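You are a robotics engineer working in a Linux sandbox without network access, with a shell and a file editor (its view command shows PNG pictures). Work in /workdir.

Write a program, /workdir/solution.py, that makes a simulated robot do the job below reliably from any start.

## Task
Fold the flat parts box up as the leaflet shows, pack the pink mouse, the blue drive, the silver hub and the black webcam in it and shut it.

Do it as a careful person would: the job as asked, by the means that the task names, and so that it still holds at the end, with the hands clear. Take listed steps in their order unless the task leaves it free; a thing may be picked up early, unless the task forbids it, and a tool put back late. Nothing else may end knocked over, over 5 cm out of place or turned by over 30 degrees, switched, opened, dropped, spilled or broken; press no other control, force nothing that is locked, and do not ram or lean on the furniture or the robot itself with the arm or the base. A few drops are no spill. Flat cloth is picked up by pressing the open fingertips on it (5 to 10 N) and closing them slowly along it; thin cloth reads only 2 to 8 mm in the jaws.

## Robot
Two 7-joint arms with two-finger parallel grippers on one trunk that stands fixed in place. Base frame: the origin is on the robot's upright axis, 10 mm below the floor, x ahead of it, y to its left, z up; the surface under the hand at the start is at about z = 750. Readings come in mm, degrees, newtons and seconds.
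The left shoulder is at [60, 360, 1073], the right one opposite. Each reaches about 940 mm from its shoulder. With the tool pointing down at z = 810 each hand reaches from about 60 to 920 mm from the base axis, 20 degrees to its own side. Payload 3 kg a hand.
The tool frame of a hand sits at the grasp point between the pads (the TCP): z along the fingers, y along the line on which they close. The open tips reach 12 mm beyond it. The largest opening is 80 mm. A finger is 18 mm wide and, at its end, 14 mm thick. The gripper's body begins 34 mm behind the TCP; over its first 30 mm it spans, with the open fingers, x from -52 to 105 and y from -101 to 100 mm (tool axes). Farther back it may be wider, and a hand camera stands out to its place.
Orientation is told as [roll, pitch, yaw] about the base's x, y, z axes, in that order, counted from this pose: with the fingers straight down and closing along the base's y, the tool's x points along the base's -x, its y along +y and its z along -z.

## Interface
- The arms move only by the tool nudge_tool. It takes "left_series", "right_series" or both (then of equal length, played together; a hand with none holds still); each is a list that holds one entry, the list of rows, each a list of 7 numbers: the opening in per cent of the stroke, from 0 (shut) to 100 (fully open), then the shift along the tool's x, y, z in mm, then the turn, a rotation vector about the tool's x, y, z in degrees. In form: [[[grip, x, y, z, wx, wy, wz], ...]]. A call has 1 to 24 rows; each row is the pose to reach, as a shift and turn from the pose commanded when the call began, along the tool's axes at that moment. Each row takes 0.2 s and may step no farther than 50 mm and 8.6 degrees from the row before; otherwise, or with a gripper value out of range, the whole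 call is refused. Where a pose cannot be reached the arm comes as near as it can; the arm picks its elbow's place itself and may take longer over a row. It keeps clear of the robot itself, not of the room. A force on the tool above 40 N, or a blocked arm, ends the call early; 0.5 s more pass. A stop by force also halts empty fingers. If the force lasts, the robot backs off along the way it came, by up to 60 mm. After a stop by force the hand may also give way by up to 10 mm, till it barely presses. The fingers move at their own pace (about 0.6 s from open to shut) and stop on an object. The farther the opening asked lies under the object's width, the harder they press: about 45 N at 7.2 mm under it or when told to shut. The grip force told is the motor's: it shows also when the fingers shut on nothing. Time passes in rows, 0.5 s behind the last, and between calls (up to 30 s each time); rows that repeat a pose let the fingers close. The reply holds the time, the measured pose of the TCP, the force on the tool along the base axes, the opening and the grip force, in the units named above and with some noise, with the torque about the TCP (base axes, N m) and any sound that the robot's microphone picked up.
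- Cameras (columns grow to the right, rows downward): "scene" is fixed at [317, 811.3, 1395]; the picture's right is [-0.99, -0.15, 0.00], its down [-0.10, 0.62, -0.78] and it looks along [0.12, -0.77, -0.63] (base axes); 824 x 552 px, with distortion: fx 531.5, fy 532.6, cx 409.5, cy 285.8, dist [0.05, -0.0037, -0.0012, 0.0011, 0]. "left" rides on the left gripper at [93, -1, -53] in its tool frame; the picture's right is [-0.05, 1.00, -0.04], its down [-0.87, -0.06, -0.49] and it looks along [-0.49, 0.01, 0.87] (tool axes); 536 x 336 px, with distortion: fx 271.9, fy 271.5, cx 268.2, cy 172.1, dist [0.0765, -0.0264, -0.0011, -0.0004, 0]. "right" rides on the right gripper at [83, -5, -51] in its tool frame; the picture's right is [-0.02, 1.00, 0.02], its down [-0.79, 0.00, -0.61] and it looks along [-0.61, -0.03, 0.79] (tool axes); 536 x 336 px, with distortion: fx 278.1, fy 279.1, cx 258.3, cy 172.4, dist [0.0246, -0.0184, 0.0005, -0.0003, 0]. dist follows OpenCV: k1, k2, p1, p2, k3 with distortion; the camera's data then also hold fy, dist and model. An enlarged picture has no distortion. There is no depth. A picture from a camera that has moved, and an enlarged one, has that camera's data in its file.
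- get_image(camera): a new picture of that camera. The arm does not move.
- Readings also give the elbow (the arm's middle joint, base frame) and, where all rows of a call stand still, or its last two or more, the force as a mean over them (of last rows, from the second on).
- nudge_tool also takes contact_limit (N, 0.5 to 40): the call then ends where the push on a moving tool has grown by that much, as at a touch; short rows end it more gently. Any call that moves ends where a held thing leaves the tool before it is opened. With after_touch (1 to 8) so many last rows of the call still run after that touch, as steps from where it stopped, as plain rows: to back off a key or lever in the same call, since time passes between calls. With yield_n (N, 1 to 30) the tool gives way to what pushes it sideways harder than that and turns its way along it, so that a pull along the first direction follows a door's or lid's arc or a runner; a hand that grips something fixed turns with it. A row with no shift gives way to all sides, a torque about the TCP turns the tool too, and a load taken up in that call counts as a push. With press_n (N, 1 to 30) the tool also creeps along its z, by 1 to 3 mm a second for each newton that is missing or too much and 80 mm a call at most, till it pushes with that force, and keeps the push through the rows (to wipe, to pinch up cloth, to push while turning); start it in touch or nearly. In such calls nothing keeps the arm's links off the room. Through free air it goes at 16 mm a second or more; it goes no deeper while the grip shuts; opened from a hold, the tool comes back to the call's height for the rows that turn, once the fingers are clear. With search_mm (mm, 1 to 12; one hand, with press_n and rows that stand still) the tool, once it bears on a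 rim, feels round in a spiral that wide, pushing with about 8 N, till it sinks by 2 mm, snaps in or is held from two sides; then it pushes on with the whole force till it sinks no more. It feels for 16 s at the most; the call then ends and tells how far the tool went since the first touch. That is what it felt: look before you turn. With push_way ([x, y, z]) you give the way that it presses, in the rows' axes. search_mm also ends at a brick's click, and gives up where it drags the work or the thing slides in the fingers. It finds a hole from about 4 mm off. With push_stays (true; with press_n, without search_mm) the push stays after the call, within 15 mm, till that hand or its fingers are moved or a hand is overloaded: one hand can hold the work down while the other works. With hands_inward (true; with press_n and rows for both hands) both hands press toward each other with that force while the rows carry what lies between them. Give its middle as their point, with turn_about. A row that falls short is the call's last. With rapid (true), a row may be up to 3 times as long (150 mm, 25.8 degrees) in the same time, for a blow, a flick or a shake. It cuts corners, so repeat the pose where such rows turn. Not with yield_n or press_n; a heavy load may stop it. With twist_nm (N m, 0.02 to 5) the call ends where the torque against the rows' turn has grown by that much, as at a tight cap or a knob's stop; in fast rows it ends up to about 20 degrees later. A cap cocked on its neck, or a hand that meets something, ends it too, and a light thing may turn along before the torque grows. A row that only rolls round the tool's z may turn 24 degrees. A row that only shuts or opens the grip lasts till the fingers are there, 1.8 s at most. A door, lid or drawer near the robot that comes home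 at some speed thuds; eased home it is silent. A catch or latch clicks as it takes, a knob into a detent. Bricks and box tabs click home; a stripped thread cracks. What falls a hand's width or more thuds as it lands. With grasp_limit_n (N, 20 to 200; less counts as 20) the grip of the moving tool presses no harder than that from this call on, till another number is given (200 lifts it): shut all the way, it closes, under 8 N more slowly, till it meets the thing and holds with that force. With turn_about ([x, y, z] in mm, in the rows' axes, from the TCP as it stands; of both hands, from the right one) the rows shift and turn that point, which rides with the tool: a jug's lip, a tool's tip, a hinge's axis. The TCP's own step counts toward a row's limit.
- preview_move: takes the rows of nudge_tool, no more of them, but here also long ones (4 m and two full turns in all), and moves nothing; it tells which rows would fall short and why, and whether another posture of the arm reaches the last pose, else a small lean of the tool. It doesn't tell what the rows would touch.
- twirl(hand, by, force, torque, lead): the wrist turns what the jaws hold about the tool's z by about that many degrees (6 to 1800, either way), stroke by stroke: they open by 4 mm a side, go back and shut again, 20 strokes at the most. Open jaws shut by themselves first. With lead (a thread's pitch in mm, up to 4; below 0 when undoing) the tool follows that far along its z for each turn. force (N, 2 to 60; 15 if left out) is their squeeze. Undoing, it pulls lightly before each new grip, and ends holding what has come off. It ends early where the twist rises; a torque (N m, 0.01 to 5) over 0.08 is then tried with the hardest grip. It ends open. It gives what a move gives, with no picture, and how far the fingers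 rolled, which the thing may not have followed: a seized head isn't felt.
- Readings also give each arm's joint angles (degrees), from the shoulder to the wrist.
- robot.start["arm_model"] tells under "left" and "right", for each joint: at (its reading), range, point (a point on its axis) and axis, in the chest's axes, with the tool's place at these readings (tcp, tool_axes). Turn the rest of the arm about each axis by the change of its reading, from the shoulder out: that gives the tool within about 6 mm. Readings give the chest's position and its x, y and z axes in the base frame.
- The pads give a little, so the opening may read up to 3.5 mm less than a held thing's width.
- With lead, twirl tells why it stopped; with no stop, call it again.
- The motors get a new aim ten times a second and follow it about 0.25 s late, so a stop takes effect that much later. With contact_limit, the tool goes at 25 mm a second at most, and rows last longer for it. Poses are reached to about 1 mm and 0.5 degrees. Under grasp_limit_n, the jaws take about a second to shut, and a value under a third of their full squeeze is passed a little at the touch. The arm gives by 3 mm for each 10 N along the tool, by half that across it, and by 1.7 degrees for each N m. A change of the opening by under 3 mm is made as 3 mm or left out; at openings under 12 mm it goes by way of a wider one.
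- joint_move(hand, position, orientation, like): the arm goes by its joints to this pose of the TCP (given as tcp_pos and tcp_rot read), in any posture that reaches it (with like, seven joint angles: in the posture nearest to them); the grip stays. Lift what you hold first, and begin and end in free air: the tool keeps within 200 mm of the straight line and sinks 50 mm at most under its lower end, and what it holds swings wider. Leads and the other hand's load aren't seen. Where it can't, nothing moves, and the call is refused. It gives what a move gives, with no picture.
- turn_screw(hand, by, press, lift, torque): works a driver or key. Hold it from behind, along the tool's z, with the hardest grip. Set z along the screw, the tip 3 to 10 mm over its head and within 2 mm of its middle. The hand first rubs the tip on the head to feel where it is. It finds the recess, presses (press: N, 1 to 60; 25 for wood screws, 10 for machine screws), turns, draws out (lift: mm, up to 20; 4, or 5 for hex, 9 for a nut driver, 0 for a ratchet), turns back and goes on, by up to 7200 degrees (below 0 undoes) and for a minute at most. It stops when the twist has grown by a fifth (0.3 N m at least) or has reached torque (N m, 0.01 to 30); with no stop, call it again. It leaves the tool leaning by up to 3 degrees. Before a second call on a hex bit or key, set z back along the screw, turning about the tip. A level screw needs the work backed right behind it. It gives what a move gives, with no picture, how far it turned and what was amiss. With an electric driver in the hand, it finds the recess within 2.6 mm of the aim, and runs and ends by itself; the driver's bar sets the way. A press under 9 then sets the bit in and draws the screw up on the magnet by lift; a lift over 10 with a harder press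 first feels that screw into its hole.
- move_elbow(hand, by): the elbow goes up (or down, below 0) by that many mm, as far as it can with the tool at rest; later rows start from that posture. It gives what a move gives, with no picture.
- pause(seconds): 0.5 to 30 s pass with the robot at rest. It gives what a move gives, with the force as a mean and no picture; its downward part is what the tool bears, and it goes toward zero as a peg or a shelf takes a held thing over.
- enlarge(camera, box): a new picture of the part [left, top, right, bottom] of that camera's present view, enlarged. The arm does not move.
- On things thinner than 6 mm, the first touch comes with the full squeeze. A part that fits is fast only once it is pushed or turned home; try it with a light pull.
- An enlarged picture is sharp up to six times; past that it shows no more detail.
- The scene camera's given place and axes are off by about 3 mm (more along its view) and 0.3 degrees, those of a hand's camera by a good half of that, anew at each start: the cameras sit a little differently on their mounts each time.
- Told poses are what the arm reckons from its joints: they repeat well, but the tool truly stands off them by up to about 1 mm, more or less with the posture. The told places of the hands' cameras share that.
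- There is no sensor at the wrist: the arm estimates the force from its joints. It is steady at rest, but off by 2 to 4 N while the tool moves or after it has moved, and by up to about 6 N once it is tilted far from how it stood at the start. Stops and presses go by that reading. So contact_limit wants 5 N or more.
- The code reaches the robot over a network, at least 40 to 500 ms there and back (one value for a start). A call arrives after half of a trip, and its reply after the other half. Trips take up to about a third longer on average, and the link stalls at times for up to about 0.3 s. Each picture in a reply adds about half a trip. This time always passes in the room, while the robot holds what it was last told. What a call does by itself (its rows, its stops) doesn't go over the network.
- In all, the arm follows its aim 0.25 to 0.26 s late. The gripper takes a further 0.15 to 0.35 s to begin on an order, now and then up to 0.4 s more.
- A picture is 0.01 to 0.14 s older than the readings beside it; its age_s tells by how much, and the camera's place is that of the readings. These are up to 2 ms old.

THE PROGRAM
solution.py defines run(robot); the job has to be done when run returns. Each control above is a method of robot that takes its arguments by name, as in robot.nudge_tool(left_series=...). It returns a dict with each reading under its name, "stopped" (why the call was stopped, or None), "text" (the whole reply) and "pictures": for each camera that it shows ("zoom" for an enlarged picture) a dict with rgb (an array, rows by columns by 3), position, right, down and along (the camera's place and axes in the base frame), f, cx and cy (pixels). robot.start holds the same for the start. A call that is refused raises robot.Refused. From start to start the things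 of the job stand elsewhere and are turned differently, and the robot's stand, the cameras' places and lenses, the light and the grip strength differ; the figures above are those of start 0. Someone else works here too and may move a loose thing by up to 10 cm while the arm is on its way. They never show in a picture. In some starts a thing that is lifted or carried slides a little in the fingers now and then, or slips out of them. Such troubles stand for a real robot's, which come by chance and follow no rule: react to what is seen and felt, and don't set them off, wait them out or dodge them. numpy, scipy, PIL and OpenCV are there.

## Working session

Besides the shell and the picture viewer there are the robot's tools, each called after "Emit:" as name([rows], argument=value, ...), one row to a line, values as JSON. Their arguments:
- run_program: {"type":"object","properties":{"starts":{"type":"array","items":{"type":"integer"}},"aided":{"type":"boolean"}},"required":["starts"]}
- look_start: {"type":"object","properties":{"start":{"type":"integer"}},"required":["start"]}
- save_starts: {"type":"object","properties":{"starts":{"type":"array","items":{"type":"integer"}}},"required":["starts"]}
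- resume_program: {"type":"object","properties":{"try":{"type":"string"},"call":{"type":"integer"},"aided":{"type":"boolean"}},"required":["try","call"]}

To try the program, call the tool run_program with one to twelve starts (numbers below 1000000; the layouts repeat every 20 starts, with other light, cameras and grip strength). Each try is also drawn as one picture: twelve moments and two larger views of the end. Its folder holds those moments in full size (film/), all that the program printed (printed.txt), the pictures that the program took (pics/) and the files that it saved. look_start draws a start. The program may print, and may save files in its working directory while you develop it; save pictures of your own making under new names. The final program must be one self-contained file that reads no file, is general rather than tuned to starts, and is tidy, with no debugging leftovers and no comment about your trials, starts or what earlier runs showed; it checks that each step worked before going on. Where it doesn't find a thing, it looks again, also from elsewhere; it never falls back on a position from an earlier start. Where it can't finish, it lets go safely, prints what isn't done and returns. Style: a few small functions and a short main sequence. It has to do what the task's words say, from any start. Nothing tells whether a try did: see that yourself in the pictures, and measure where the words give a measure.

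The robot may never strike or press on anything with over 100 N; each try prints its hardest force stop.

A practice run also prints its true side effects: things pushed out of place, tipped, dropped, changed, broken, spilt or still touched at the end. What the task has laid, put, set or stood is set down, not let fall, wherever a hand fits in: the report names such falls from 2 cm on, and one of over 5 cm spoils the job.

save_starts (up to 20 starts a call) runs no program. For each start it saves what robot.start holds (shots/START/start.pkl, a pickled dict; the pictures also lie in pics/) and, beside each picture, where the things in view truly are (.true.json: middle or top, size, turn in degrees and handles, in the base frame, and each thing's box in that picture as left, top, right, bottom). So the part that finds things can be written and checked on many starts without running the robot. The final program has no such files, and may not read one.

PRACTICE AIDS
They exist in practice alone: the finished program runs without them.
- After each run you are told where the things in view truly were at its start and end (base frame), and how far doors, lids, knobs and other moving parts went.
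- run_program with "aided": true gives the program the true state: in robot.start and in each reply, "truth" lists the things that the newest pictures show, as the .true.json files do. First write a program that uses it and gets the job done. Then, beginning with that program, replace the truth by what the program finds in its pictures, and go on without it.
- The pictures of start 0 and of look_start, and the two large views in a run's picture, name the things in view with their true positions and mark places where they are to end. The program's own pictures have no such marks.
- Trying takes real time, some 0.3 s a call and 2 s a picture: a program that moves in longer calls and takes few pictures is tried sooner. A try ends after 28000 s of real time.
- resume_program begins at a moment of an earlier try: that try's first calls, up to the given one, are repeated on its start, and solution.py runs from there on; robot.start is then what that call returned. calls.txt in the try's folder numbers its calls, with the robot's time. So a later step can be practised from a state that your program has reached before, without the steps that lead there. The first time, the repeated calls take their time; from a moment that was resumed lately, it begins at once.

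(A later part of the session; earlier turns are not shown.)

View /workdir/pics/inside_153.png

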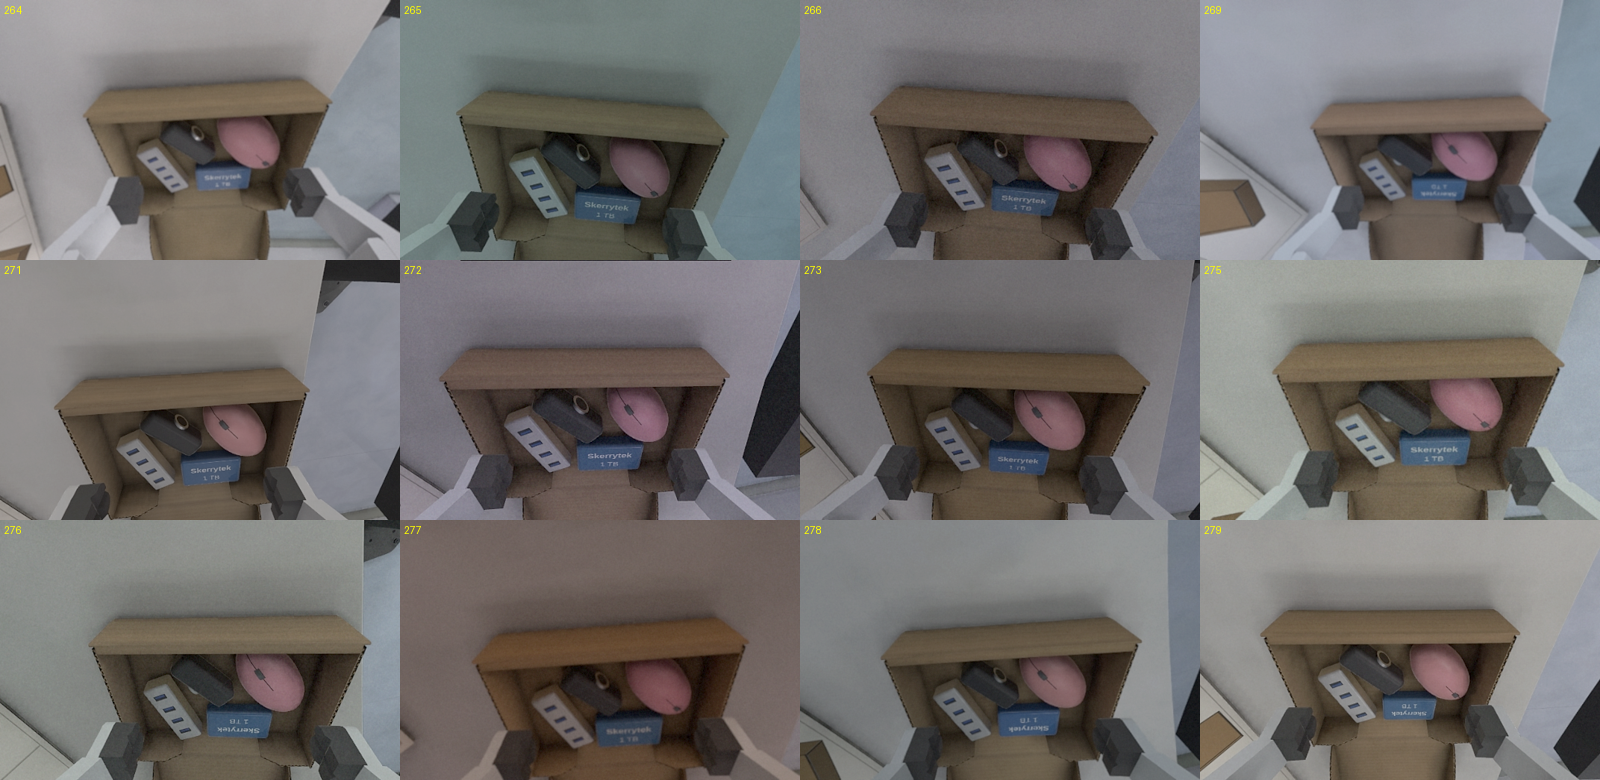

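View /workdir/pics/shut_153.png

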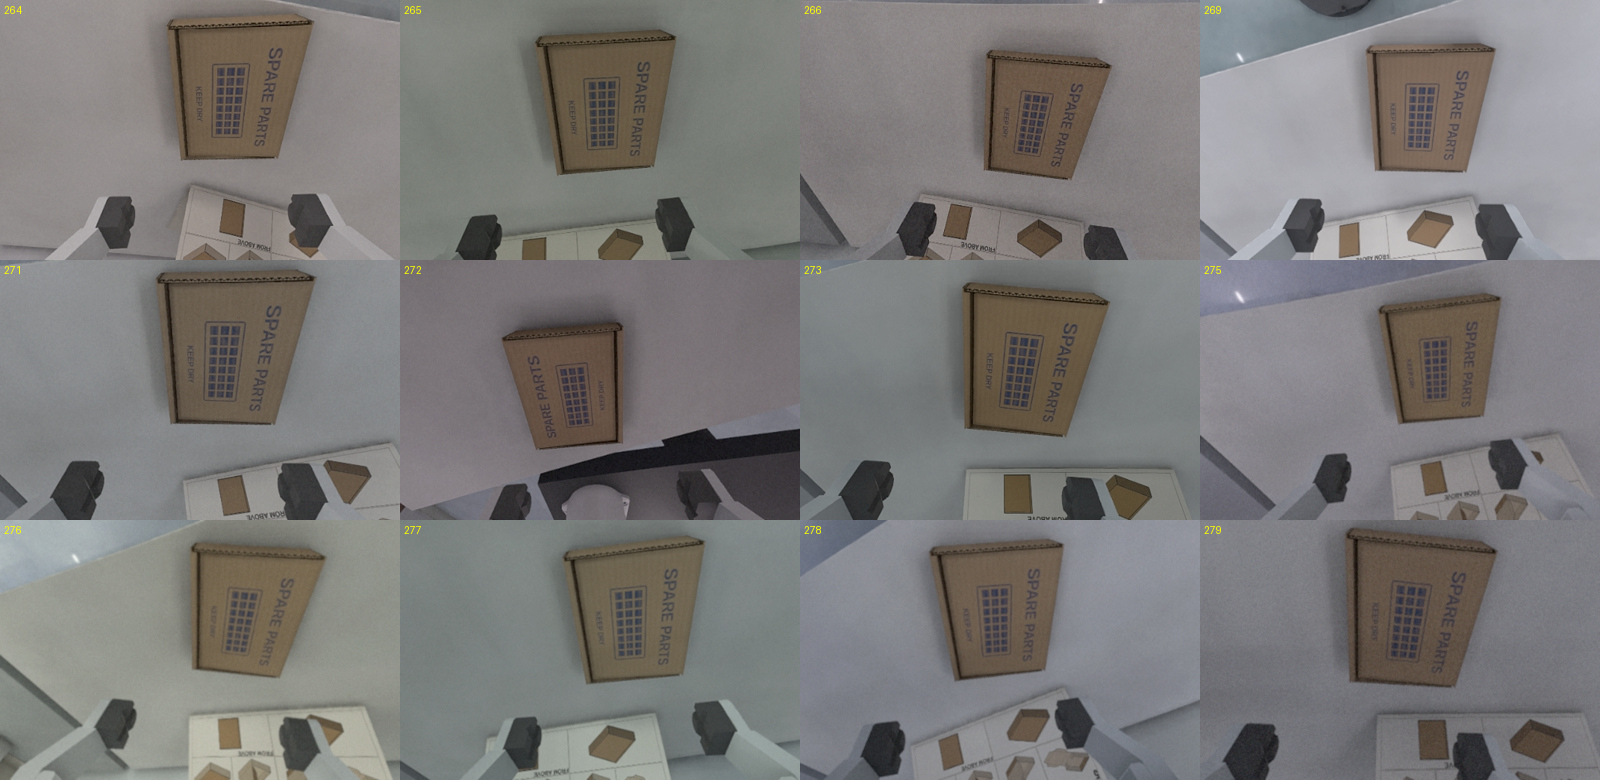

